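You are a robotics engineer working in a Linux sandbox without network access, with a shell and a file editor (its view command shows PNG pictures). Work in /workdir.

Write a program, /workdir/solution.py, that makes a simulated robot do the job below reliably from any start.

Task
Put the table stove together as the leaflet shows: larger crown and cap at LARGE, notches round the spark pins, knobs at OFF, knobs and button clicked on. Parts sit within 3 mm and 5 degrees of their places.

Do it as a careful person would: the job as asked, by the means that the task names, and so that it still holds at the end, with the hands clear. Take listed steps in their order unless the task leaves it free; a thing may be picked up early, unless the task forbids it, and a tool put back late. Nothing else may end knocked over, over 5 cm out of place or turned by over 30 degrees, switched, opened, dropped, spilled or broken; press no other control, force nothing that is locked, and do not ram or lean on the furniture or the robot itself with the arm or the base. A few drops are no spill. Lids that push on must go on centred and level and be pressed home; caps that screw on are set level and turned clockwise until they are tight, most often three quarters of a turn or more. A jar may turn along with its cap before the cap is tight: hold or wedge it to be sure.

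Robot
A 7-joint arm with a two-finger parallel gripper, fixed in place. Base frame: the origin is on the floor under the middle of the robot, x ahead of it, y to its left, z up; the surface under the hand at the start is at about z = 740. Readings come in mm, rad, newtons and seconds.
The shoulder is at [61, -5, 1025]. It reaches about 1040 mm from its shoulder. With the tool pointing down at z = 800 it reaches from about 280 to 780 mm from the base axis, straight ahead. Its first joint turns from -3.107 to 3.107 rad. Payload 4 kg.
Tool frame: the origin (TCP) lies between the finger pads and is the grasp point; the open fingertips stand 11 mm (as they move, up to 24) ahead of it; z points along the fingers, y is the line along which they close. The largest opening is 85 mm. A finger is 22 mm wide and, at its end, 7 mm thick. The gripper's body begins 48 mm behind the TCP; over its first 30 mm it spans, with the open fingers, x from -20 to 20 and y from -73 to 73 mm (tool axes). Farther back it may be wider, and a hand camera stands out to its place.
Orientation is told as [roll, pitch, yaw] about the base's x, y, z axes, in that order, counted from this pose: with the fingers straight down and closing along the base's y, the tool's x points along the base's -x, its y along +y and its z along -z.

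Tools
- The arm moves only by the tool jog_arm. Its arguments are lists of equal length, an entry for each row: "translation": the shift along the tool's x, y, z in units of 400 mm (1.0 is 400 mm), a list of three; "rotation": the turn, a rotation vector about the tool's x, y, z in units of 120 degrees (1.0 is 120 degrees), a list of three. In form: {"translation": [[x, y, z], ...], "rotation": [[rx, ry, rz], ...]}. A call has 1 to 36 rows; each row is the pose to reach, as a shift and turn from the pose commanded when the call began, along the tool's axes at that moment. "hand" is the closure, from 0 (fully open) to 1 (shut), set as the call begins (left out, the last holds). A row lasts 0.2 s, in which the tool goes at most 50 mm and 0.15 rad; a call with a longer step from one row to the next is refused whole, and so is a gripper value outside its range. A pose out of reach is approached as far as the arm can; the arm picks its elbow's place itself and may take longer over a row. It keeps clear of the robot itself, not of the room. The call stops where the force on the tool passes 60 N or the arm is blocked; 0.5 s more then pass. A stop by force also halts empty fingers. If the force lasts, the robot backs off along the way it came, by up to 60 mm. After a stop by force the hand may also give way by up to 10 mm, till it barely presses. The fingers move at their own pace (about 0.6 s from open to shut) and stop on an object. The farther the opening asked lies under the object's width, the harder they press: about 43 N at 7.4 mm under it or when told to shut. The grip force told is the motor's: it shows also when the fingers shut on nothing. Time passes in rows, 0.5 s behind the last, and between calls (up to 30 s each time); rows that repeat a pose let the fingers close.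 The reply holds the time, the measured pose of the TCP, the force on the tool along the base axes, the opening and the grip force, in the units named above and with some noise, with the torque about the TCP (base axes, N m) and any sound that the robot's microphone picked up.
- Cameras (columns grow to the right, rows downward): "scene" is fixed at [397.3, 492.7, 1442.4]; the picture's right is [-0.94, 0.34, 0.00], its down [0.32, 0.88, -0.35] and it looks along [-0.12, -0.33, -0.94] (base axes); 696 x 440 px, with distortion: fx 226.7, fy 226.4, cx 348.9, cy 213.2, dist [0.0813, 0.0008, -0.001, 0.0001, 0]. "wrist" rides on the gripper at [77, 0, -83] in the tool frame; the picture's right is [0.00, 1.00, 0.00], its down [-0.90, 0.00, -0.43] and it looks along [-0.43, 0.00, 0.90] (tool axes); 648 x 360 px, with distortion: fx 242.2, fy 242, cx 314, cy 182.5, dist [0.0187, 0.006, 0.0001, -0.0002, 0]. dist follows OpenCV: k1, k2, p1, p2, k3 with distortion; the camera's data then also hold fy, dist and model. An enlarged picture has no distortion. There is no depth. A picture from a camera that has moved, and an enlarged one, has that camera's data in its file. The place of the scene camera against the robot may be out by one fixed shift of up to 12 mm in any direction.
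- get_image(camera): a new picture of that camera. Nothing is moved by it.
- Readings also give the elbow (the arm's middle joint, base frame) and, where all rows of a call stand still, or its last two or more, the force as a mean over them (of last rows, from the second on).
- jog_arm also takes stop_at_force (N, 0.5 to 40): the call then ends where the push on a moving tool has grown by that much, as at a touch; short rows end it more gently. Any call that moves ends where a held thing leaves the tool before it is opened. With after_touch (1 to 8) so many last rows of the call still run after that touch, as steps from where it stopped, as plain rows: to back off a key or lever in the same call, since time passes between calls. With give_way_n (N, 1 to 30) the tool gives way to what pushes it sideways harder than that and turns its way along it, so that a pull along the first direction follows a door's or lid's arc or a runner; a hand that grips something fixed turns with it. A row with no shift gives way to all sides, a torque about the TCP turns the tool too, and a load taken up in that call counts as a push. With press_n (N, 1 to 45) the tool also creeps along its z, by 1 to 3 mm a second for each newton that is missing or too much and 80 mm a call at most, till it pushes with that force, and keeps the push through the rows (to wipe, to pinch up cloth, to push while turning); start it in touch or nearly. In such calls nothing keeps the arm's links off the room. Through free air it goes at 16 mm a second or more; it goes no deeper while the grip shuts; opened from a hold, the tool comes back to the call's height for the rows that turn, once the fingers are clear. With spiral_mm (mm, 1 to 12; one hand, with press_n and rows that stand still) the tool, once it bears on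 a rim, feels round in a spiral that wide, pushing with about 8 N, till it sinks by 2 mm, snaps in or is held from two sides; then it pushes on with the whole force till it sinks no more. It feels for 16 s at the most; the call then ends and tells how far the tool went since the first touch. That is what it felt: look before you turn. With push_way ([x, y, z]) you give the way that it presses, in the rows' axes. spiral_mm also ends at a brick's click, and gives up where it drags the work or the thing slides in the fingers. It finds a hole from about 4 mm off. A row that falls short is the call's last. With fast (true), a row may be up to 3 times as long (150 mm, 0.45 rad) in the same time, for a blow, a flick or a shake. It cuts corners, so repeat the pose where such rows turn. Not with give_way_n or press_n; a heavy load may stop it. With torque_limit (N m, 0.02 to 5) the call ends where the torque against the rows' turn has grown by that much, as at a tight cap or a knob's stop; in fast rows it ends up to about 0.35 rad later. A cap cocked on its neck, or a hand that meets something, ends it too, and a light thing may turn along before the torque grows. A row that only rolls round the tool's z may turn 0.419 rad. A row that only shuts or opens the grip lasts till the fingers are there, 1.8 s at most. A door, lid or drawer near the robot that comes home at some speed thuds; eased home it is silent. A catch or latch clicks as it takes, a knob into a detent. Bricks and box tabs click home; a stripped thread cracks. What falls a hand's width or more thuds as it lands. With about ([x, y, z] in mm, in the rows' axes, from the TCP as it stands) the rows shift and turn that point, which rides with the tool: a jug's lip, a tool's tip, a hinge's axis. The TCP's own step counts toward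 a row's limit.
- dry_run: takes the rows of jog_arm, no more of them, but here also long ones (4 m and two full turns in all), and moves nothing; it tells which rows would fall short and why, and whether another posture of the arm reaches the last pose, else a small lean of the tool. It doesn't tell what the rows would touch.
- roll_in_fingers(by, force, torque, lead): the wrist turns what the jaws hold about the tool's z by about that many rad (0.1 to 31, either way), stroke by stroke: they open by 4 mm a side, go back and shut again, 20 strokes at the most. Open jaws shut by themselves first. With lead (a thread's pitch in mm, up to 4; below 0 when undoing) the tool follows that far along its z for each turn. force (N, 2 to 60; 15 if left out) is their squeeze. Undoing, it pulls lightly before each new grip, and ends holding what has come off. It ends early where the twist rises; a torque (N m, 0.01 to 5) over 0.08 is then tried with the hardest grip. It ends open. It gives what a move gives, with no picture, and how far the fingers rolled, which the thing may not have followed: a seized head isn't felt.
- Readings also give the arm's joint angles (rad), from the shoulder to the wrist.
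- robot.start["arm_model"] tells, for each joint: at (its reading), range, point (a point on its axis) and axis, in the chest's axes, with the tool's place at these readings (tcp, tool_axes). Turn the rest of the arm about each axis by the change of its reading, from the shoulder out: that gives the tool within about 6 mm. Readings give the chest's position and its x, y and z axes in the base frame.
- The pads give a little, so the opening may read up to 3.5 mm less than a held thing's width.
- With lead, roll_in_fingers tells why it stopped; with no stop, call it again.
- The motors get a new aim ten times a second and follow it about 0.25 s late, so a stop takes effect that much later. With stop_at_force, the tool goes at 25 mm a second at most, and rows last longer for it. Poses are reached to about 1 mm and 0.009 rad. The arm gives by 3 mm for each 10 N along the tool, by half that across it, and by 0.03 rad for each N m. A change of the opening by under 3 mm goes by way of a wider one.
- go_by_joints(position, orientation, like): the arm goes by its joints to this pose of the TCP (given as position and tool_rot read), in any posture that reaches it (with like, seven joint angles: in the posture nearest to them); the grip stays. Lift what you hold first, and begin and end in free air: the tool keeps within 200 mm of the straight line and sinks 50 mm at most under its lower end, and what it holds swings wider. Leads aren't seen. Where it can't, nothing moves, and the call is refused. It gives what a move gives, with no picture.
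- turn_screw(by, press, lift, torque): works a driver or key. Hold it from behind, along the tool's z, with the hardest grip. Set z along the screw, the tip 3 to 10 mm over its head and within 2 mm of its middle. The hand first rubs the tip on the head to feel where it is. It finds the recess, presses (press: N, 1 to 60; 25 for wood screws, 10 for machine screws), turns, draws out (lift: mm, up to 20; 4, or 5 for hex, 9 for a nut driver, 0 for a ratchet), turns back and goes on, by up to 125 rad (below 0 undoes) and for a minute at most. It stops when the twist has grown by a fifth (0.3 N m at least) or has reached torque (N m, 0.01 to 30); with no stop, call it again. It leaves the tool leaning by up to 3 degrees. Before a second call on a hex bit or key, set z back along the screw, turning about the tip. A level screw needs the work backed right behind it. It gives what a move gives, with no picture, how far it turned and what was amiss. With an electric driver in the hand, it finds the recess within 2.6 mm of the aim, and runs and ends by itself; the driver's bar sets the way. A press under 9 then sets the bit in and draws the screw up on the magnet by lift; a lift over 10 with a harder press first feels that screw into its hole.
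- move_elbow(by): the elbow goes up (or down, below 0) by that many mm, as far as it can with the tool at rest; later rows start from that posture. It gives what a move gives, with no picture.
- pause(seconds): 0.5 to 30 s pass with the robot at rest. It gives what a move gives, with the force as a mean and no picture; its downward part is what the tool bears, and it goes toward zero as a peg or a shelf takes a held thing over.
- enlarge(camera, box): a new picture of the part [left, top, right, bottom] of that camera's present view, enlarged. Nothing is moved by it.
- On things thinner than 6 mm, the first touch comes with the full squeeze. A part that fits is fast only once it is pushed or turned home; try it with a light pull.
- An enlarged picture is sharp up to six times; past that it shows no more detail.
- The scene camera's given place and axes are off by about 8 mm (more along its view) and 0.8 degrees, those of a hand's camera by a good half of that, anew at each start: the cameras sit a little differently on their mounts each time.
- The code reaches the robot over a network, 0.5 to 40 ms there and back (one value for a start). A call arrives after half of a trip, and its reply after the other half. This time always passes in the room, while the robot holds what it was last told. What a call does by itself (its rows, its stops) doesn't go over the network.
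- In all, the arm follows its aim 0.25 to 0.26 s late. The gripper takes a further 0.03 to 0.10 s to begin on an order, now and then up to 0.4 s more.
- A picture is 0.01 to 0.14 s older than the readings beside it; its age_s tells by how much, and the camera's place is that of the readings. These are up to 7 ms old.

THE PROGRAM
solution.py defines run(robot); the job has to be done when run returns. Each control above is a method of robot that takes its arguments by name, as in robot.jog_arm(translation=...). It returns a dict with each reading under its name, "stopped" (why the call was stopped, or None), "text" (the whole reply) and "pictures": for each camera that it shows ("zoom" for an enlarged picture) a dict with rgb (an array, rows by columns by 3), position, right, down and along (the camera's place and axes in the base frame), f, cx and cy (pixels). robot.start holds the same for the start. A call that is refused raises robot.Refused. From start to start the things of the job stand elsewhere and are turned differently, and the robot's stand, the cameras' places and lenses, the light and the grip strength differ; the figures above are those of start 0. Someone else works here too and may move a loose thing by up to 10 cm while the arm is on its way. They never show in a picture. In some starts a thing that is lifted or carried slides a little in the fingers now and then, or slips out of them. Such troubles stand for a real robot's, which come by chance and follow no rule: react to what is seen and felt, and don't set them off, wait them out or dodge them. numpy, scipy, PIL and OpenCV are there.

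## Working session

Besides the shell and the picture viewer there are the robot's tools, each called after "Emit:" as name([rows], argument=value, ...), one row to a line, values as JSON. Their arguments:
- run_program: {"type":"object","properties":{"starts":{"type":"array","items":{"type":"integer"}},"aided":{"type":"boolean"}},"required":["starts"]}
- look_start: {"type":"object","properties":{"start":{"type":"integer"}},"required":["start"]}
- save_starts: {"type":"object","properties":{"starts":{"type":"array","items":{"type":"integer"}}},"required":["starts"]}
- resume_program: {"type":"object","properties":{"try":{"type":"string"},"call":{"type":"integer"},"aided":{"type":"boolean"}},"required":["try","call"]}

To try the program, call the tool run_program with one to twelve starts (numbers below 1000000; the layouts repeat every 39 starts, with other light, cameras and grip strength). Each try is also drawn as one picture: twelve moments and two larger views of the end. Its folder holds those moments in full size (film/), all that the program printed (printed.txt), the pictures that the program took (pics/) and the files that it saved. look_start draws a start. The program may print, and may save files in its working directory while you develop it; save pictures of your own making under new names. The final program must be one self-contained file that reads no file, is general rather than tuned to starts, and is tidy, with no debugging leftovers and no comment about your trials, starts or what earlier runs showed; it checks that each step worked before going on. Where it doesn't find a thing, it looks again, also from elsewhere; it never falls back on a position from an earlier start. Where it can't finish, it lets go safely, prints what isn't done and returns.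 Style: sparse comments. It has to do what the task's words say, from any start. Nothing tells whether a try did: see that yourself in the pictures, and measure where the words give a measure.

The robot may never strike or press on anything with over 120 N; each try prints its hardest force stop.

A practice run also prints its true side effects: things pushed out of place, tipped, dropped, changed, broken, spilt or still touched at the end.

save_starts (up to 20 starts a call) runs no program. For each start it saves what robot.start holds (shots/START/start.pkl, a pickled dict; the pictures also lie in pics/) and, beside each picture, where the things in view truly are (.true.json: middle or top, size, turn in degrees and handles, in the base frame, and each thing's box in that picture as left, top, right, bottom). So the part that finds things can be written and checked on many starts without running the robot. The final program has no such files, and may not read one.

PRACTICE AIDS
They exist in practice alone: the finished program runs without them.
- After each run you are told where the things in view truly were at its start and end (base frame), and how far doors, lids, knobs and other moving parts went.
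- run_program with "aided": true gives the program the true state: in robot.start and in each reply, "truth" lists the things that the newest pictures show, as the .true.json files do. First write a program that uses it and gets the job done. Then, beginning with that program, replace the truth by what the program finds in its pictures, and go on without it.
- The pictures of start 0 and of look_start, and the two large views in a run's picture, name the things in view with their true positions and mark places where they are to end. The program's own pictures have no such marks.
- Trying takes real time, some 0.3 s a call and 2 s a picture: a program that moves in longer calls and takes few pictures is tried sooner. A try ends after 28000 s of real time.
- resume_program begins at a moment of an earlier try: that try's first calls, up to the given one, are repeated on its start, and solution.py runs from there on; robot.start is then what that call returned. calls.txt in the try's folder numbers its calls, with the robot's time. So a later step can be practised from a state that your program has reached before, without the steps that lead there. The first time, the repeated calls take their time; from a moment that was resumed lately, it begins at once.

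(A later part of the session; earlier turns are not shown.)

```bash
cd /workdir; cat src/d_parts.py
```

```text
# ---------------------------------------------------------------- the parts

def lathe(*profile, count=72):
    return np.concatenate([circle(radius, z, count) for radius, z in profile])


def quarters(points):
    return [carry(turn(z=k * math.pi / 2), points) for k in range(4)]


def polar(radii, degrees, z):
    return np.array([[r * math.cos(a), r * math.sin(a), z] for r in radii for a in np.radians(degrees)])


def joined(lines):
    return tuple(np.concatenate([line[k] for line in lines]) for k in (0, 1)) + (lines[0][2],)


def turned_line(line, angle):
    return carry(turn(z=angle), line[0]), carry(turn(z=angle), line[1]), line[2]


class Part:
    """A part at a pose: one that was seen there, or the seat where one belongs."""

    def __init__(self, kind, pose, score=0.0, views=()):
        self.kind, self.pose, self.score, self.views = kind, pose, score, list(views)

    @property
    def place(self):
        return self.pose[:3, 3]

    @property
    def middle(self):
        return carry(self.pose, [0, 0, self.kind.height / 2])

    def apart(self, pose):
        return length((self.pose - pose)[:2, 3])

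    @property
    def toppled(self):
        return self.shape is not self.kind.shape

    @property
    def shape(self):
        return self.kind.shape_at(self.pose)

    def corners(self):
        return carry(self.pose, self.shape.corners)

    def top(self):
        return shift(*self.middle[:2], self.corners()[:, 2].max())

    def blocks(self):
        return [Block(self.top(), self.kind.radius, 0)] if self.toppled else self.kind.blocks(self.pose)


class Hold:
    """A way to grip a part: the tool in the part's frame, with a point of the part between the pads.

    On the pads, that point is in the middle of their ends, or so far aside and behind them.
    Where the fingers cannot follow the part into its seat, they let go of it that short of it.
    """

    def __init__(self, width, point, facing=0.0, tilt=0.0, roll=0.0, cost=0.0, short=0.0, on_pad=(0.0, 0.0)):
        self.width, self.cost, self.short = width, cost + 12 * abs(tilt), short
        self.axes = shift(*point) @ turn(z=facing)
        self.tool = self.axes @ DOWN @ turn(y=tilt) @ turn(x=roll) @ shift(-on_pad[0], 0, on_pad[1] - fingertip(width))
        self.release = self


def holds_across(width, low, facings, tilts, lowest=1.5, cost=0.0):
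    """Holds through a part's axis, with the tips that low and their corners no lower than lowest."""
    return [Hold(width, (0, 0, max(low, lowest + 11 * abs(math.sin(tilt)))), facing, tilt, cost=cost)
            for facing in facings for tilt in tilts]


def righting_holds(width, waist, shape):
    """Holds from the side or from below, each with a slant of the hand at which the part is let go.

    The part then leans by the difference, and tips onto its underside if that is small enough.
    """
    holds = []
    for tilt, slant in itertools.product(np.arange(-3.0, 3.2, 0.14), (1.15, 0.9, 0.6, -0.6)):
        leaning = abs(tilt - slant)
        if tilt * slant > 0 and abs(tilt) > 0.4:
            height = -carry(turn(y=tilt - slant), shape.corners - [0, 0, waist])[:, 2].min()
            for on_pad, cost in (((0, 7), 0), ((0, 3), 4), ((7, 3), 8), ((-7, 3), 8), ((8, 1), 14), ((-8, 1), 14)):
                cost += 120 * max(0, leaning - 0.4)
                holds.append(Hold(width, (0, 0, waist), 0, tilt, cost=cost, on_pad=on_pad))
                holds[-1].release = Hold(width, (0, 0, height), 0, slant, on_pad=on_pad)
    return holds


ALL_ROUND = np.radians(np.arange(0, 360, 10))
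TOPPLED = 0.95          # a part that leans more is set upright before it is fitted
LEANS = [turn(*axis) for angle, count in ((0, 1), (0.33, 6), (0.72, 10), (1.2, 16), (1.57, 18), (1.95, 16),
                                          (2.35, 12), (2.75, 6), (math.pi, 1)) for axis in circle(angle, 0, count)]
TILTS = (0.0, 0.15, -0.15, 0.3, -0.3, 0.45, -0.45, 0.6, -0.6, 0.75)


class Kind:
    """A kind of part. Its outlines find it from afar, its shape measures it from near."""
    period = 0.0            # the turn after which it looks the same; 0 if round
    contrast = 1.6          # how much lighter than its dark points its light points are at least
    plain = 0.45            # the least score of a fit in its seat
    grain = 1.5
    clicks = False
    covered = False         # whether another part goes on top of it
    perch = 0.0             # how high over the tray it is kept
    sway = 0.01             # how far it may roll between the fingers
    swing = 0.08            # how far it may swing between them, where its looks can tell
    toppled = None          # its shape on its side or upside down
    spins = (0.0,)          # the turns about its axis that change that shape

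    def shape_at(self, pose):
        return self.toppled if self.toppled and lean(pose) > TOPPLED else self.shape

    def faces(self):
        """What shows best of it in its seat."""
        return [self.shape]

    def turns(self):
        return np.arange(0, 6.28, self.period) if self.period else ALL_ROUND

    def blocks(self, pose):
        return [Block(pose, self.radius, self.height)]

    def tone(self, view, pose):
        return view.brightness(carry(pose, self.light)) / view.brightness(carry(pose, self.dark))

    def turned_as_seen(self, view, pose):
        return pose

    def matches(self, view, middle, half, count, outlines, angles):
        """Poses near the middle, at its height, where the view shows something like one of the outlines."""
        plan = Plan(view, middle, half, self.grain, self.shape.colour)
        field = plan.gradient()

        def match(points, across, sign):
            directions = across[:, 0] + 1j * across[:, 1]
            if sign:
                return plan.match(field, points, directions * sign)
            return plan.match(field ** 2 / (np.abs(field) + 1e-6), points, directions ** 2)

        return [pose for line in outlines
                for pose in plan.poses([match(*turned_line(line, angle)) for angle in angles], angles, 0.25, count)]

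    def guesses(self, view, middle, half, count):
        level = self.outlines[0][0][0, 2]
        angles = np.arange(0, self.period, 0.06) if 0 < self.period < math.pi else [0.0]
        return [raised(pose, -level) for pose in self.matches(view, middle + [0, 0, level], half, count, self.outlines, angles)]

    def hints(self, view, middle, half):
        """The places at the middle's height in a wide view that are worth a closer look."""
        fits = [self.recognise([view], guess) for guess in self.guesses(view, middle + [0, 0, self.perch], half, 5)]
        return [Part(self, fit.pose, fit.score) for fit in fits if fit.score > 0.55 and fit.sight > 0.7]

    def stray_hints(self, view, middle, half):
        """The same for a part that may lean or stand on edge, or lie on the stove or on other parts."""
        fits = [Fit(self.rough, guess, [view], [4, 4, 6, 0.15, 0.15, 0.06])
                for level in (0, 15, 30, 52, 64, 76) for guess in self.guesses(view, middle + [0, 0, level], half, 3)]
        centre = shift(z=self.height / 2)
        for angle, level in itertools.product((1.57, 2.0, 2.4), (0, 52)) if self.toppled else ():
            lying = turn(y=angle) @ np.linalg.inv(centre)
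            body = carry(lying, self.toppled.solids[0])
            points, outward, _ = outline(body, 2 * body[:, :2], 100)
            profile = points, np.c_[outward, 0 * outward[:, 0]], self.toppled.sign
            fits += [Fit(self.toppled, pose @ lying, [view], [3, 3, 3, 0.15, 0.15, 0.15], 3, axes=centre)
                     for pose in self.matches(view, middle + [0, 0, level + self.radius], half, 4, [profile], ALL_ROUND)]
        return [Part(self, fit.pose, fit.score) for fit in fits if fit.score > 0.3 and fit.sight > 0.6]

    def refine(self, views, guess):
        """The fit of the shape close to the guess, with its score 0 if it looks wrong."""
        if lean(guess) < TOPPLED:
            guess = self.turned_as_seen(views[0], guess)
        shape = self.shape_at(guess)
        fit = Fit(shape, guess, views, [1, 1, 2, 0.05, 0.05, 0.05], 1.5)
        if fit.sight < 0.5 or shape is self.shape and not self.tone(views[0], fit.pose) >= self.contrast:
            fit.score = 0.0
        return fit

    def recognise(self, views, guess):
        fit = Fit(self.rough, guess, views, [4, 4, 1.5, 0.03, 0.03, 0.06])
        return self.refine(views, fit.pose) if fit.score > 0.3 else fit

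    def recognise_stray(self, views, guess):
        """Tries the guess as it is, then the likeliest of the ways in which the part may lean or lie."""
        middle = shift(*carry(guess, [0, 0, self.height / 2]))
        fits = [self.refine(views, guess)]
        leaning = [tilt for tilt in LEANS if lean(tilt) < TOPPLED]
        lying = [tilt @ turn(z=spin) for tilt in LEANS[len(leaning):] for spin in self.spins if self.toppled]
        for shape, tilts in ((self.rough, leaning), (self.toppled, lying)):
            poses = [middle @ turn(z=heading(guess)) @ tilt @ shift(z=-self.height / 2) for tilt in tilts]
            for _, pose in sorted((shape.aligned(views, pose) for pose in poses), key=lambda entry: -entry[0])[:17]:
                for search in np.clip(self.radius / np.array([7, 14, 28]), 2, 6):
                    plumb = np.linalg.inv(pose) @ shift(*carry(pose, [0, 0, self.height / 2]))
                    pose = Fit(shape, pose, views, [search, search, 8, 0.15, 0.15, 0.15], search, axes=plumb).pose
                fits.append(self.refine(views, pose))
        return self.refine(views, plainest(fits, 0.03).pose)


class Pan(Kind):
    name, radius, height, sway, plain, covered = 'drip pan', 57.0, 14.0, 0.1, 0.35, True
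    shape = rough = Shape([lathe((54.6, 0.4), (56.8, 13.5))], colour=BLACK, bore=(28.7, 3.0))
    outlines = [ring_line(56.9, 13, 1, 96)]
    dark, light = lathe((37, 2), (46, 2), count=12), lathe((8, 0), (18, 0), count=8)
    holds = [Hold(5, (0, 52.9 * side, 6 + 6 * abs(tilt)), 0, tilt, -0.19 * side)
             for side in (1, -1) for tilt in TILTS[:7]]

    def blocks(self, pose):
        return [Block(pose, 57, 13.7, wall=6), Block(pose, 54, 3)]


class Crown(Kind):
    period, height, contrast, covered = 2 * math.pi, 20.0, 1.15, True
    SLOTS = np.arange(30, 331, 15)

    def __init__(self, size, radius):
        self.name, self.radius = f'{size} crown', radius
        sides = [straight_line((radius - 3.3, 0.75 * s, 20), (radius - 0.5, 0.75 * s, 20), (0, s, 0), 3) for s in (1, -1)]
        slots = sides + [straight_line((radius - 4, -0.3, 20), (radius - 4, 0.3, 20), (-1, 0, 0), 1)]
        recess = ring_line(17, 20, 1, 24)
        self.outlines = [joined([ring_line(radius, 20, sign, 64), (recess[0], -recess[1])]) for sign in (-1, 0)]
        self.rough = Shape(lines=[ring_line(radius, 20, 0, 64), ring_line(16, 20, 0, 32)])
        self.shape = Shape(lines=[joined([turned_line(line, a) for a in np.radians(self.SLOTS) for line in slots]),
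                                  ring_line(radius, 20, 0, 72, gap=0.3), ring_line(16.5, 20, 0, 36)])
        self.toppled = Shape([lathe((radius, 8), (radius, 20)), lathe((radius - 15.5, 0), (radius - 14.3, 1.2), (radius - 14.3, 8))],
                             self.rough.lines, sign=0, under=[ring_line(radius, 8, 0, 48, gap=0.3), ring_line(radius - 15.5, 0, 0, 96)])
        self.righting = righting_holds(2 * radius - 1.5, 14, self.toppled)
        self.dark, self.light = polar([radius - 2], self.SLOTS, 20), polar([radius - 2], self.SLOTS + 7.5, 20)
        facings = [facing for facing in ALL_ROUND if abs(math.cos(facing)) > 0.6]
        self.holds = (holds_across(2 * radius - 1.5, 9.5, facings, TILTS, 3)
                      + holds_across(2 * radius - 1.5, 13.5, facings, TILTS[:3], 12, cost=6))

    def hints(self, view, middle, half):
        fits = [Fit(self.rough, guess, [view], [4, 4, 1.5, 0.03, 0.03, 0], 4) for guess in self.guesses(view, middle, half, 3)]
        return [Part(self, fit.pose, 0.8 * fit.score) for fit in fits if fit.score > 0.6 and fit.sight > 0.7]

    def turned_as_seen(self, view, pose):
        pixels = view.project(carry(pose, polar(self.radius - np.arange(1.2, 3.3), np.arange(360), 20)))
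        ring = np.log(view.pick(view.grey, pixels).reshape(-1, 360).mean(0) + 10)
        slot = np.minimum(np.roll(ring, 6), np.roll(ring, -6)) - ring
        slot = np.clip(slot, 0, np.percentile(slot, 85))
        votes = sum(np.roll(slot, -angle) for angle in self.SLOTS)
        return pose @ turn(z=math.radians(np.argmax(votes + np.roll(votes, 1) + np.roll(votes, -1))))


class Cap(Kind):
    height, plain = 11.2, 0.25
    SPIGOT = Shape(lines=[ring_line(14, 0, 0)])

    def __init__(self, size, radius):
        self.name, self.radius = f'{size} cap', radius
        self.shape = self.rough = Shape([lathe((radius, 4.5), (radius, 10.2), (radius - 1, 11.2))], colour=BLACK)
        self.toppled = Shape(self.shape.solids + [lathe((14, 0), (14, 4.5))], colour=BLACK, under=self.SPIGOT.lines)
        self.righting = righting_holds(2 * radius - 0.6, 7.5, self.toppled)
        self.outlines = [ring_line(radius, 9, sign, 64) for sign in (1, 0)]
        self.dark, self.light = lathe((8, 11), (20, 11), count=12), circle(radius + 9, 8, 24)
        self.holds = holds_across(2 * radius - 0.6, 4.5, [0], TILTS[:7], 2.5)

    def faces(self):
        return [Shape(lines=[ring_line(self.radius - 1, self.height, 0, 72)]), self.shape]

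    def turned_as_seen(self, view, pose):
        """Upside down, its outline is the same, but the spigot shows."""
        flipped = pose @ shift(z=15.7) @ turn(x=math.pi)
        spigot = Fit(self.SPIGOT, flipped, [view], [0.5, 0.5, 0, 0, 0, 0], 2)
        return flipped if spigot.score > 0.25 else pose

    def tone(self, view, pose):
        """Over a black drip pan, it is compared with the plate around that."""
        plate = view.brightness(carry(pose, circle(70, -15, 24)))
        return np.fmax(super().tone(view, pose), plate / view.brightness(carry(pose, self.dark)))


class Support(Kind):
    name, radius, height, period, grain, sway = 'pan support', 120.0, 46.1, math.pi / 2, 2.5, 0.03
    shape = rough = Shape(quarters(box((77.3, 84.7), (-84, 84), (14.6, 23.1)))
                          + quarters(box((37.5, 84.5), (-2.7, 2.7), (38.8, 46.1)))
                          + quarters(box((77.3, 84.5), (-2.7, 2.7), (23.1, 38.8)))
                          + quarters(lathe((4.7, 0), (4.7, 15), count=12) + [81, 81, 0]), colour=BLACK)
    outlines = [joined([turned_line(straight_line((81 + 5 * s, -75, 19), (81 + 5 * s, 75, 19), (s, 0, 0), 30), a)
                        for s in (1, -1) for a in np.arange(4) * math.pi / 2])]
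    dark = np.concatenate(quarters(box((81,), (-60, -30, 30, 60), (19,))))
    light = np.concatenate(quarters(box((64, 98), (-45, 45), (19,))))
    holds = [Hold(48, (0, 61 * side, 31.5), 0, tilt, cost=20 * abs(tilt), short=5 + 9 * abs(tilt))
             for side in (1, -1) for tilt in TILTS[:9]]

    def blocks(self, pose):
        return [Block(pose, 85.5, 23.1, 4, 8.5)] + [Block(pose @ turn(z=angle) @ shift(61), (23.5, 3), 46.1)
                                                    for angle in self.turns()]


class Bezel(Kind):
    name, radius, height, contrast, perch, covered = 'knob bezel', 20.3, 4.8, 0.0, 7.0, True
    outlines = [joined([ring_line(20.25, 4.8, 0, 72), ring_line(7.3, 4.8, 0, 32)])]
    shape = rough = Shape(lines=[ring_line(20.25, 4.8, 0, 96), ring_line(7.55, 4.8, 0, 36)])
    dark = light = circle(14, 4.8, 8)
    holds = ([Hold(40.5, (0, 0, -0.4), 0, tilt, short=1 + 11 * abs(tilt)) for tilt in TILTS[:3]]
             + holds_across(40.5, 0.4, [0], TILTS[:3], 0.4, cost=10))


class Knob(Kind):
    name, radius, height, period, clicks = 'knob', 16.5, 25.0, 2 * math.pi, True
    rough = Shape([lathe((16.5, 0), (16.5, 13.4), (15.5, 14.4))], colour=BLACK)
    FIN = np.r_[box((-15.1, 15.1), (-3, 3), (14, 23.2)), box((-14, 14), (-4.2, 4.2), (14, 23.5)),
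                box((-13.7, 13.7), (-3, 3), (25,))]
    POINTER = joined([straight_line((3.6, 1.35 * s, 25.2), (14, 1.35 * s, 25.2), (0, -s, 0), 20) for s in (1, -1)]
                     + [straight_line((x, -1, 25.2), (x, 1, 25.2), (s, 0, 0), 4) for x, s in ((2.95, 1), (14.6, -1))])
    shape = Shape(rough.solids + [FIN], [POINTER], BLACK)
    toppled = Shape(shape.solids, colour=BLACK, under=[ring_line(3.6, 0, 0, 24)])
    spins, righting = np.arange(4) * math.pi / 4, righting_holds(32.2, 7, toppled)
    outlines = [ring_line(16.5, 12, 1, 48)]
    dark, light = polar([10], range(60, 301, 30), 14), polar(range(5, 14, 2), [0], 25)
    holds = (holds_across(8.5, 15.5, [0, math.pi], TILTS[:5], 15.3)
             + holds_across(32.2, 5, ALL_ROUND, TILTS, 3, cost=15))

    def faces(self):
        return [Shape(lines=[self.POINTER])]

    def guesses(self, view, middle, half, count):
        """Also the poses that put the pointer on a white stroke with black beside and behind it."""
        plan = Plan(view, middle + [0, 0, self.height], half, self.grain)
        tones, angles = np.log(plan.grey + 15), np.arange(24) * math.pi / 12
        strokes = [box(range(5, 14, 2), (y,), (0,)) for y in (0, 4, -4)] + [box(range(-12, 0, 2), (-2, 2), (0,))]
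        scores = []
        for angle in angles:
            white, *black = (plan.match(tones, carry(turn(z=angle), points), np.ones(len(points))) for points in strokes)
            scores.append((white - np.max(black, 0)) * plan.clear)
        marks = [raised(pose, -self.height) for pose in plan.poses(scores, angles, 0.35, count)]
        return super().guesses(view, middle, half, count) + marks

    def turned_as_seen(self, view, pose):
        def tones(degrees):
            points = polar(range(5, 14, 2), np.arange(0, 360, 2) + degrees, 25)
            return view.pick(view.grey, view.project(carry(pose, points))).reshape(-1, 180)
        mark = np.median(tones(0) - np.maximum(tones(25), tones(-25)), 0)
        return pose @ turn(z=math.radians(2 * np.argmax(sum(np.roll(mark, k) for k in range(-3, 4)))))


class Button(Kind):
    name, radius, height, contrast, clicks, swing = 'spark button', 9.0, 13.6, 1.9, True, 0.0
    shape = rough = Shape([lathe((9, 0), (9, 12.3), (7.7, 13.6))], colour=RED)
    toppled = Shape(shape.solids, colour=RED, under=[ring_line(3.2, 0, 0, 24)])
    righting = righting_holds(18, 6.5, toppled)
    outlines = [ring_line(9, 10, 1, 32)]
    holds = holds_across(18, 3, [0], TILTS) + [Hold(18, (x, 0, 3 + 9 * abs(tilt)), 0, tilt, cost=5)
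                                               for x in (-5, 5) for tilt in TILTS[:7]]

    def turned_as_seen(self, view, pose):
        """Upside down, its outline is the same, but the socket shows."""
        def redness(radius):
            return np.median(view.pick(view.rgb, view.project(carry(pose, circle(radius, self.height, 16))))[:, 0]) + 10.0

        flipped = pose @ shift(z=self.height) @ turn(x=math.pi)
        return flipped if redness(1.8) < 0.7 * redness(6.3) else pose

    def tone(self, view, pose):
        colours = view.pick(view.rgb, view.project(carry(pose, lathe((4, 13.6), (8.2, 12), count=12)))) + 10.0
        return np.percentile(colours[:, 0] / colours[:, 1:].max(1), 70)


PAN, SUPPORT, BEZEL, KNOB, BUTTON = Pan(), Support(), Bezel(), Knob(), Button()
CROWNS = {'large': Crown('large', 29.0), 'small': Crown('small', 25.0)}
CAPS = {'large': Cap('large', 30.0), 'small': Cap('small', 26.0)}
KINDS = [PAN, *CROWNS.values(), *CAPS.values(), SUPPORT, BEZEL, KNOB, BUTTON]
```

```bash
cd /workdir; cat src/e_world.py src/f_job.py
```

```text
# ---------------------------------------------------------------- the table and what stands on it

TRAY_FLOOR, TRAY_RIM = 3.7, 11.0
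TABLE_END = 640.0       # farther to the side of the stove, there may be a wall
TABLE_EDGE = 200.0      # the table surely goes this far in front of a tray's middle
TRAY_EDGE = joined([straight_line((150 * s, -150, 9), (150 * s, 150, 9), (s, 0, 0), 12) for s in (1, -1)]
                   + [straight_line((-125, 175 * s, 9), (125, 175 * s, 9), (0, s, 0), 12) for s in (1, -1)])
LEAFLET_EDGE = joined([straight_line((210 * s, -96, 0), (210 * s, y, z), (s, 0, 0), 10)
                       for s in (1, -1) for y, z in ((38, 265), (50, 0))]
                      + [straight_line((-210, -96, 0), (210, -96, 0), (0, -1, 0), 16)])


def find_sheet(views, frame, edge, around, within):
    """The pose of a pale tray or leaflet, by its edge against the wood. Searches x, y and turn."""
    points, outward, _ = edge
    colours = [cv2.GaussianBlur(np.log(view.rgb + np.float32(12)), (0, 0), 0.8) for view in views]
    best, within = np.array(around, float), np.array(within, float)
    for pace, band in ((7.0, 8.0), (2.0, 3.5), (0.7, 2.0)):
        paces = np.array([pace, pace, pace / 250])
        ticks = [b + np.arange(-w, w + 1e-6, p) for b, w, p in zip(best, within, paces)]
        places = box(ticks[0], ticks[1], [0])
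        scores = np.zeros((len(ticks[2]), len(places)))
        for row, angle in zip(scores, ticks[2]):
            sides = carry(turn(z=angle), np.stack([points + band * outward, points - band * outward]))
            for view, colour in zip(views, colours):
                pixels = view.project(carry(frame, sides[:, None] + places[:, None]))
                brown = view.pick(colour[..., 0] - colour[..., 2], pixels)
                row += (np.clip(brown[0] - brown[1], -0.4, 0.4) * view.sees(pixels).all(0)).sum(1)
        k, i = np.unravel_index(scores.argmax(), scores.shape)
        best, within = np.r_[places[i, :2], ticks[2][k]], 1.5 * paces
    return frame @ shift(*best[:2]) @ turn(z=best[2]) if scores.max() > 4 else None


def seats_on(stove, side):
    """The seats in the leaflet's order; side is that of the large burner."""
    pairs = (('large', side), ('small', -side))

    def at(x, y, z, facing=0.0):
        return stove @ shift(x, y, z) @ turn(z=facing)

    seats = [Part(PAN, at(x * BURNER_X, BURNER_Y, 0)) for _, x in pairs]
    seats += [Part(CROWNS[size], at(x * BURNER_X, BURNER_Y, 8.3, -math.pi / 2)) for size, x in pairs]
    seats += [Part(CAPS[size], at(x * BURNER_X, BURNER_Y, 24)) for size, x in pairs]
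    seats += [Part(SUPPORT, at(x * BURNER_X, BURNER_Y, 0)) for _, x in pairs]
    seats += [Part(BEZEL, at(x * BURNER_X, CONTROL_Y, 0)) for _, x in pairs]
    seats += [Part(KNOB, at(x * BURNER_X, CONTROL_Y, 5, math.pi / 2)) for _, x in pairs]
    return seats + [Part(BUTTON, at(0, CONTROL_Y, 3))]


def turned(poses, turns=ALL_ROUND):
    return [pose @ turn(z=angle) for pose in poses for angle in turns]


class Move:
    """A part's way to one of the goals.

    Planning fills in the hold, the opening around it, and the tool where the part lies and where it goes.
    """

    def __init__(self, part, goals):
        self.part, self.goals = part, goals
        self.cost, self.hold, self.opening, self.source, self.target = math.inf, None, None, None, None


class World:
    """What is known to stand where, and how the hand gets on among it."""

    def __init__(self, stove, side):
        self.stove, self.table = stove, raised(stove, -STOVE_HEIGHT)
        self.seats = seats_on(stove, side)
        self.trays, self.leaflet = [], self.table @ shift(0, 320)
        self.loose, self.leads, self.filled = [], [], []
        self.perches, self.snags = [], []       # where bezels were kept; tool poses that the arm failed to get to

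    def free_seats(self, kind=None):
        return [seat for seat in self.seats if kind in (None, seat.kind) and seat not in self.filled]

    def known(self, kind):
        return [part for part in self.loose if part.kind is kind]

    def misses(self, kind):
        return len(self.known(kind)) < len(self.free_seats(kind))

    def seat_of(self, part):
        """The free seat in which the part lies true, if any."""
        for seat in self.free_seats(part.kind):
            miss = difference(seat.pose, part.pose)
            turned = part.kind.period and abs(wrap(miss[5], part.kind.period)) > 0.05
            if length(miss[:2]) < 2 and abs(miss[2]) < 2.2 and lean(part.pose) < 0.06 and not turned:
                return seat
        return None

    def on_table(self, place):
        x, y, _ = np.abs(local(self.stove, place) + [0, 10, 0])
        return x > 220 or y > 130

    def floor(self, place):
        """The height of the stove's plate, the tray or the table under the place."""
        if not self.on_table(place):
            return self.stove[2, 3]
        on_tray = any(np.all(np.abs(local(tray, place)[:2]) < (150, 175)) for tray in self.trays)
        return self.table[2, 3] + TRAY_FLOOR * on_tray

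    def astray(self, part):
        """Whether the part leans, or lies on the stove or on another thing."""
        height = part.place[2] - self.floor(part.place) - part.kind.perch
        return not self.on_table(part.place) or height > 5 or lean(part.pose) > 0.12

    def allows(self, part, without):
        """Whether the part can lie so: not deep in the table and, if toppled, not in the middle of something."""
        return (part.corners()[:, 2].min() > self.table[2, 3] - 10
                and not (part.toppled and any(block.gap(part.middle) < 0 for block in self.blocks(without))))

    def update(self, seen):
        """Takes in the parts of one view. A new one stands for an unseen one of its kind nearby."""
        for part in seen:
            if part not in self.loose:
                same = [old for old in self.known(part.kind) if old not in seen]
                stale = min(same, key=lambda old: old.apart(part.pose), default=None)
                if stale and stale.apart(part.pose) < 130:
                    self.loose.remove(stale)
                self.loose.append(part)
                if part.kind.perch and abs(part.place[2] - self.table[2, 3] - TRAY_FLOOR - part.kind.perch) < 3:
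                    self.perches.append(shift(*part.place) @ turn(z=heading(self.stove)))

    def forget(self, part):
        self.loose = [other for other in self.loose if other is not part]
        self.leads = [lead for lead in self.leads if lead.kind is not part.kind or lead.apart(part.pose) > 10]

    def blocks(self, without=None):
        stove = self.stove
        blocks = [Block(self.table, 2000, 0, 0), Block(stove @ shift(0, -10), (221, 131), 0, 2),
                  Block(stove @ shift(145, 120), (8, 22), -10), Block(shift(*SHOULDER), 70, 100)]
        blocks += [Block(stove @ shift(side * (TABLE_END + 500)), (500, 2000), 2000, 0) for side in (1, -1)]
        blocks += [Block(stove @ shift(x, CONTROL_Y), 4, 16.5) for x in (-BURNER_X, 0, BURNER_X)]
        for x in (-BURNER_X, BURNER_X):
            burner = stove @ shift(x, BURNER_Y)
            blocks += [Block(burner, 28, 4), Block(burner, 19, 16), Block(burner @ shift(0, -24), 2.5, 26)]
        for tray in self.trays:
            blocks += [Block(tray, (151, 176), TRAY_RIM, 16, 7), Block(tray, (150, 175), TRAY_FLOOR, 16)]
        blocks += [Block(perch, (12, 20), 0, 0) for perch in self.perches]
        blocks += [Block(self.leaflet @ shift(0, y / 2), (216, 102 - y / 2), min(2 * y + 34, 270), 0)
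                   for y in range(0, 134, 17)]
        return blocks + [block for part in self.loose + self.filled if part is not without for block in part.blocks()]

    def gaps(self, tools, points, without=None):
        """For each pose, the gaps between its points and each obstacle nearby."""
        tools = np.asarray(tools)
        points = points @ tools[:, :3, :3].transpose(0, 2, 1) + tools[:, None, :3, 3]
        middle = tools[:, :3, 3].mean(0)
        reach = np.linalg.norm(points[..., :2] - middle[:2], axis=2).max() + 30
        return np.array([block.gap(points).min(1) for block in self.blocks(without)
                         if block.gap(middle * [1, 1, 0]) < reach]).T

    def costs(self, tools, width, opening, without):
        """How awkward each of the tool poses is: infinitely, if it is out of reach or meets something."""
        costs = np.full(len(tools), math.inf)
        good = [k for k, tool in enumerate(tools) if tool[2, 2] < -0.35 and reachable(tool) and reachable(raised(tool, 50))]
        if good:
            gaps = self.gaps([tools[k] for k in good], hand_points(width, opening), without)
            costs[good] = np.where(gaps < 0.5, math.inf, np.maximum(0, 10 - gaps) ** 2 / 4).sum(1)
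        for k in np.flatnonzero(costs < math.inf):
            tool = tools[k]
            costs[k] += abs(posture(tool)[6]) + 12 * (1 + tool[2, 2]) + 40 * max(0, 0.35 - wrist_bend(tool))
            costs[k] += sum(30 + 30 * (tool[:3, 2] @ snag[:3, 2] > 0.98) for snag in self.snags
                            if length((tool - snag)[:2, 3]) < 20 and abs(tool[:3, 1] @ snag[:3, 1]) > 0.8)
        return costs

    def best_tool(self, poses, hold, opening, without=None):
        """The cost and the pose of the tool that best holds a part at one of the poses."""
        tools = [pose @ hold.tool for pose in poses]
        costs = self.costs(tools, hold.width, opening, without)
        return (costs.min(), tools[costs.argmin()]) if tools else (math.inf, None)

    def plan(self, part, goals):
        """The best move of the part to one of the goals, or None."""
        move, kind = Move(part, goals), part.kind
        sides = turned([part.pose], ALL_ROUND if part.toppled else kind.turns())
        for hold in sorted(kind.righting if part.toppled else kind.holds, key=lambda hold: hold.cost):
            for spare, extra in ((12, 0), (7, 6)):
                cost, opening = hold.cost + extra, hold.width + spare
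                if cost < move.cost:
                    here, source = self.best_tool(sides, hold, opening, part)
                    if cost + here < move.cost:
                        ends = [raised(goal, 0 if self.on_table(goal[:3, 3]) else hold.short) for goal in goals]
                        there, target = self.best_tool(ends, hold.release, opening, part)
                        if cost + here + there < move.cost:
                            move.cost, move.hold, move.opening = cost + here + there, hold, opening
                            move.source, move.target = source, target
        return move if move.hold else None

    def plan_drag(self, part):
        """A pose of the shut fingers on the part, and a shift after which it can be gripped; or None."""
        spots = self.free_spots(part)
        rim = circle(part.kind.radius + 2, part.corners()[:, 2].min() + 4, 72) + part.middle * [1, 1, 0]
        tools = [part.top() @ Hold(0, (0, 0, 0), facing, tilt, on_pad=(-11 * np.sign(tilt), 0)).tool
                 for facing in ALL_ROUND for tilt in TILTS]
        costs = self.costs(tools, 0, 0, part)
        for distance in (20, 35, 60, 100):
            options = []
            for way in (shift(*point) for point in circle(distance, 0, 12)):
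                moved = Part(part.kind, way @ part.pose)
                room = self.gaps([shift(*way[:3, 3] * t) for t in np.arange(10, distance + 1, 5) / distance], rim, part).min()
                if room > 0 and all(local(tray, moved.middle)[1] > -TABLE_EDGE for tray in self.trays):
                    both = costs + self.costs([way @ tool for tool in tools], 0, 0, part)
                    move = self.plan(moved, spots) if both.min() < math.inf else None
                    if move:
                        options.append((move.cost + both.min(), tools[both.argmin()], way))
            if options:
                return min(options, key=lambda option: option[0])[1:]
        return None

    def free_spots(self, part):
        """Level poses on the trays, well within reach, with the most room around them."""
        places = np.array([carry(tray, box(range(-120, 121, 15), range(-150, 151, 15), [TRAY_FLOOR]))
                           for tray in self.trays]).reshape(-1, 3)
        radii = np.linalg.norm((places - SHOULDER)[:, :2], axis=1)
        room = np.min([block.gap(places - [0, 0, 1]) for block in self.blocks(part)
                       if block.pose[2, 3] + block.top > self.table[2, 3] + TRAY_FLOOR + 1], 0)
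        spots = []
        for k in np.argsort(-room):
            if (330 < radii[k] < 640 and room[k] > 0.75 * part.kind.radius + 10
                    and all(length(places[k] - spot[:3, 3]) > 90 for spot in spots)):
                spots.append(shift(*places[k]))
        return turned(spots[:6 if part.toppled else 1])


# ---------------------------------------------------------------- finding things

TABLE_HEIGHT = 740.0
CRUISE = 66.0           # height over the stove's plate that clears everything on it
SURE, LIKELY = 0.58, 0.4    # scores of a fit in an enlarged picture


class Scout:
    """Moves about over the table and keeps the world up to date."""
    STOVE_VIEWS = ((0, 40, 0, 0.1), (-130, 20, 1.57, 0), (-100, 20, 1.57, 0.6), (-110, 50, 0, -0.3),
                   (110, 50, 0, 0.45), (100, 20, -1.57, 0.6), (130, 20, -1.57, 0))
    TABLE_VIEWS = ((420, 130), (400, -120), (0, -170), (-400, -120), (-420, 130))

    def __init__(self, arm):
        self.arm, self.eye = arm, Eye(arm)
        self.world = None

    def find_stove(self):
        """Finds the stove, calibrates the camera on it and returns the views."""
        for distance, bearing in itertools.product((380, 460), (0.45, 0.0, 0.9, -0.5)):
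            middle = SHOULDER * [1, 1, 0] + carry(turn(z=bearing), [470, 0, TABLE_HEIGHT + STOVE_HEIGHT])
            self.arm.settle(next(self.eye.viewpoints(middle, distance)))
            stove = stove_from_rings(ring_places(self.eye.picture(), middle))[0]
            if stove is None:
                continue
            views = []
            for x, y, facing, slant in self.STOVE_VIEWS:
                for tool in self.eye.viewpoints(carry(stove, [x, y, 0]), 280, heading(stove) + math.pi / 2 + facing, slant):
                    self.arm.sweep([tool])
                    views.append(self.eye.picture())
                    break
            found = calibrate(views, stove)
            if found:
                self.eye.mount, stove = found
                self.world = World(stove, large_side(views, stove))
                return views
        raise Stuck('the stove was not found')

    def get_bearings(self):
        stove_views, views = self.find_stove(), []
        world = self.world
        for x, y in self.TABLE_VIEWS:
            self.look_at(carry(world.table, [x, y, 0]), 350)
            views.append(self.eye.picture())
            self.scan(views[-1])
        trays = [find_sheet(views, world.table, TRAY_EDGE, (x, 0, 0), (63, 84, 0.112)) for x in (-400, 400)]
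        world.trays = [tray for tray in trays if tray is not None]
        leaflet = find_sheet(stove_views + views, world.table, LEAFLET_EDGE, (0, 320, 0), (140, 98, 0.196))
        if leaflet is not None:
            world.leaflet = leaflet

    def travel(self, goal, cargo=None):
        """Goes to the goal over everything; if need be, nearer to the stove's middle, away from leaflet and walls."""
        stove = self.world.stove
        points = hand_points(self.arm.opening, self.arm.opening)
        if cargo is not None:
            points = np.r_[points, cargo]

        def aloft(tool):
            return raised(tool, max(0, stove[2, 3] + CRUISE - carry(tool, points)[:, 2].min()))

        def drawn_in(tool, side, back):
            x, y, _ = local(stove, tool[:3, 3])
            return shift(*stove[:3, :2] @ [np.clip(x, -side, side) - x, min(y, back) - y]) @ tool

        def room(goals):
            rows = [row for row in self.arm.route(goals) if row[2, 3] > min(up[2, 3], down[2, 3]) - 1]
            return min(15, self.world.gaps(rows, points).min())

        up, down = aloft(self.arm.aim), aloft(goal)
        ways = [[up, down]]
        if room(ways[0]) < 15:
            ways += [[up, drawn_in(up, side, back), drawn_in(down, side, back), down]
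                     for side in (math.inf, 250, 100) for back in (math.inf, 20)]
        try:
            self.arm.sweep(max(ways, key=room) + [goal])
        except Trouble:
            if 'left the tool' not in str(self.arm.stopped):
                self.world.snags.append(goal)
            raise

    def untwist(self):
        """Brings the empty arm back into its usual posture, high over the stove."""
        arm = self.arm
        home = next(self.eye.viewpoints(carry(self.world.stove, [0, -40, 0]), 380))
        arm.line(within_reach(raised(arm.aim, max(0, home[2, 3] - arm.aim[2, 3]))))
        arm.follow(arm.route([home]))
        arm.settle(home)

    def look_at(self, target, distance, slant=0.0, aside=0.0):
        if self.arm.twisted():
            self.untwist()
        hand = hand_points(self.arm.opening, self.arm.opening)
        for extra, more in itertools.product((0, 60), (0, 0.6, -0.6, 1.2, -1.2)):
            for tool in self.eye.viewpoints(target, distance + extra, azimuth(target) + aside + more, slant):
                if self.world.gaps([tool], hand).min() > 25:
                    self.travel(tool)
                    return
        raise Trouble('there is no room to look')

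    def examine(self, part):
        """What an enlarged picture shows of this kind at the part's place."""
        views = [self.eye.picture(part.corners())]
        fit = part.kind.recognise(views, part.pose)
        return Part(part.kind, fit.pose, fit.score, views)

    def study(self, part):
        """The stray part that pictures from three sides show near this one, or None."""
        kind, views = part.kind, []
        for slant, aside in ((0, 0), (-0.45, 1.1), (-0.45, -1.1)):
            self.look_at(part.place, 200 + kind.radius, slant, aside)
            views.append(self.eye.picture(part.corners(), 25))
        fit = kind.recognise_stray(views, part.pose)
        found = Part(kind, fit.pose, fit.score, views)
        least = min(kind.plain + 0.15, 0.55 if found.toppled else 1)
        return found if fit.score > least and self.world.allows(found, part) else None

    def scan(self, view):
        """Takes in the parts that the view shows lying level on the table."""
        world = self.world
        middle = np.r_[view.eye[:2], world.table[2, 3] + 2.5]
        hints = [hint for kind in KINDS if world.free_seats(kind) for hint in kind.hints(view, middle, 300)
                 if world.on_table(hint.place)]
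        seen = []
        for hint in sorted(hints, key=lambda hint: -hint.score):
            known = [part for part in world.known(hint.kind) if part.apart(hint.pose) < 8]
            if known:
                seen += known
            elif not any(part.apart(hint.pose) < 0.6 * part.kind.radius for part in seen if part.kind is not SUPPORT):
                found = self.examine(hint)
                if found.score > SURE:
                    seen.append(found)
                elif found.score > LIKELY:
                    world.leads.append(found)
        world.update(seen)

    def find_stray(self, kind, view, place):
        """Takes in and returns a part of this kind near the place, however it lies."""
        world = self.world
        others = [part for part in world.loose + world.filled if part.kind is kind]
        known = others + [part for part in world.loose if part.kind is not SUPPORT]
        hints = [seat for seat in world.free_seats(kind) if length((seat.place - place)[:2]) < 150]
        for hint in sorted(kind.stray_hints(view, np.r_[place[:2], world.table[2, 3] + 3], 220), key=lambda hint: -hint.score):
            height = hint.corners()[:, 2].min() - world.floor(hint.middle)
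            if (-12 < height < (30 if world.on_table(hint.middle) else 50)
                    and not any(view.covers(part.middle, hint.middle, 0.4 * kind.radius) for part in known)
                    and all(length(other.middle - hint.middle) > 15 for other in hints)):
                hints.append(hint)
        leads = [kind.recognise_stray([self.eye.picture(hint.corners(), 25)], hint.pose) for hint in hints[:8]]
        for lead in sorted(leads, key=lambda lead: -lead.score)[:4]:
            found = self.study(Part(kind, lead.pose)) if lead.score > kind.plain else None
            if found and all(part.apart(found.pose) > 5 for part in others):
                world.loose.append(found)
                return found
        return None

    def search(self, kind, place, aside=0.0):
        """Takes in what lies around the place; if one of this kind is still missing, returns any stray one."""
        self.look_at(np.r_[place[:2], self.world.floor(place)], 310, aside=aside)
        view = self.eye.picture()
        self.scan(view)
        return self.find_stray(kind, view, place) if self.world.misses(kind) else None

    def sight(self, part):
        """The part as a fresh, close look shows it, or None if it is no longer there."""
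        world = self.world
        if world.astray(part):
            found = self.study(part)
        else:
            self.look_at(part.place, 200 + part.kind.radius)
            found = self.examine(part)
            if found.score < SURE:
                found = self.study(found) if found.score > LIKELY else None
        world.forget(part)
        if found:
            world.loose.append(found)
        return found

    def locate(self, seat):
        """A loose part for the seat, just seen. One that lies astray may be in the way, and comes first."""
        world, kind = self.world, seat.kind
        places = [seat.place] + [carry(world.table, [x, y, 0]) for x, y in self.TABLE_VIEWS + ((-110, 20), (110, 20))]
        searches = itertools.product((0.0, 0.8, -0.8), places)
        for _ in range(3 * len(places)):
            parts = world.known(kind) or [lead for lead in world.leads if lead.kind is kind]
            if parts:
                part = min(parts, key=lambda part: (not world.astray(part), part.apart(seat.pose)))
                found = self.sight(part) or self.search(kind, part.place)
                world.forget(part)
            else:
                aside, place = next(searches)
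                found = self.search(kind, place, aside)
            if found:
                return found
        raise Stuck(f'no {kind.name} was found')
```

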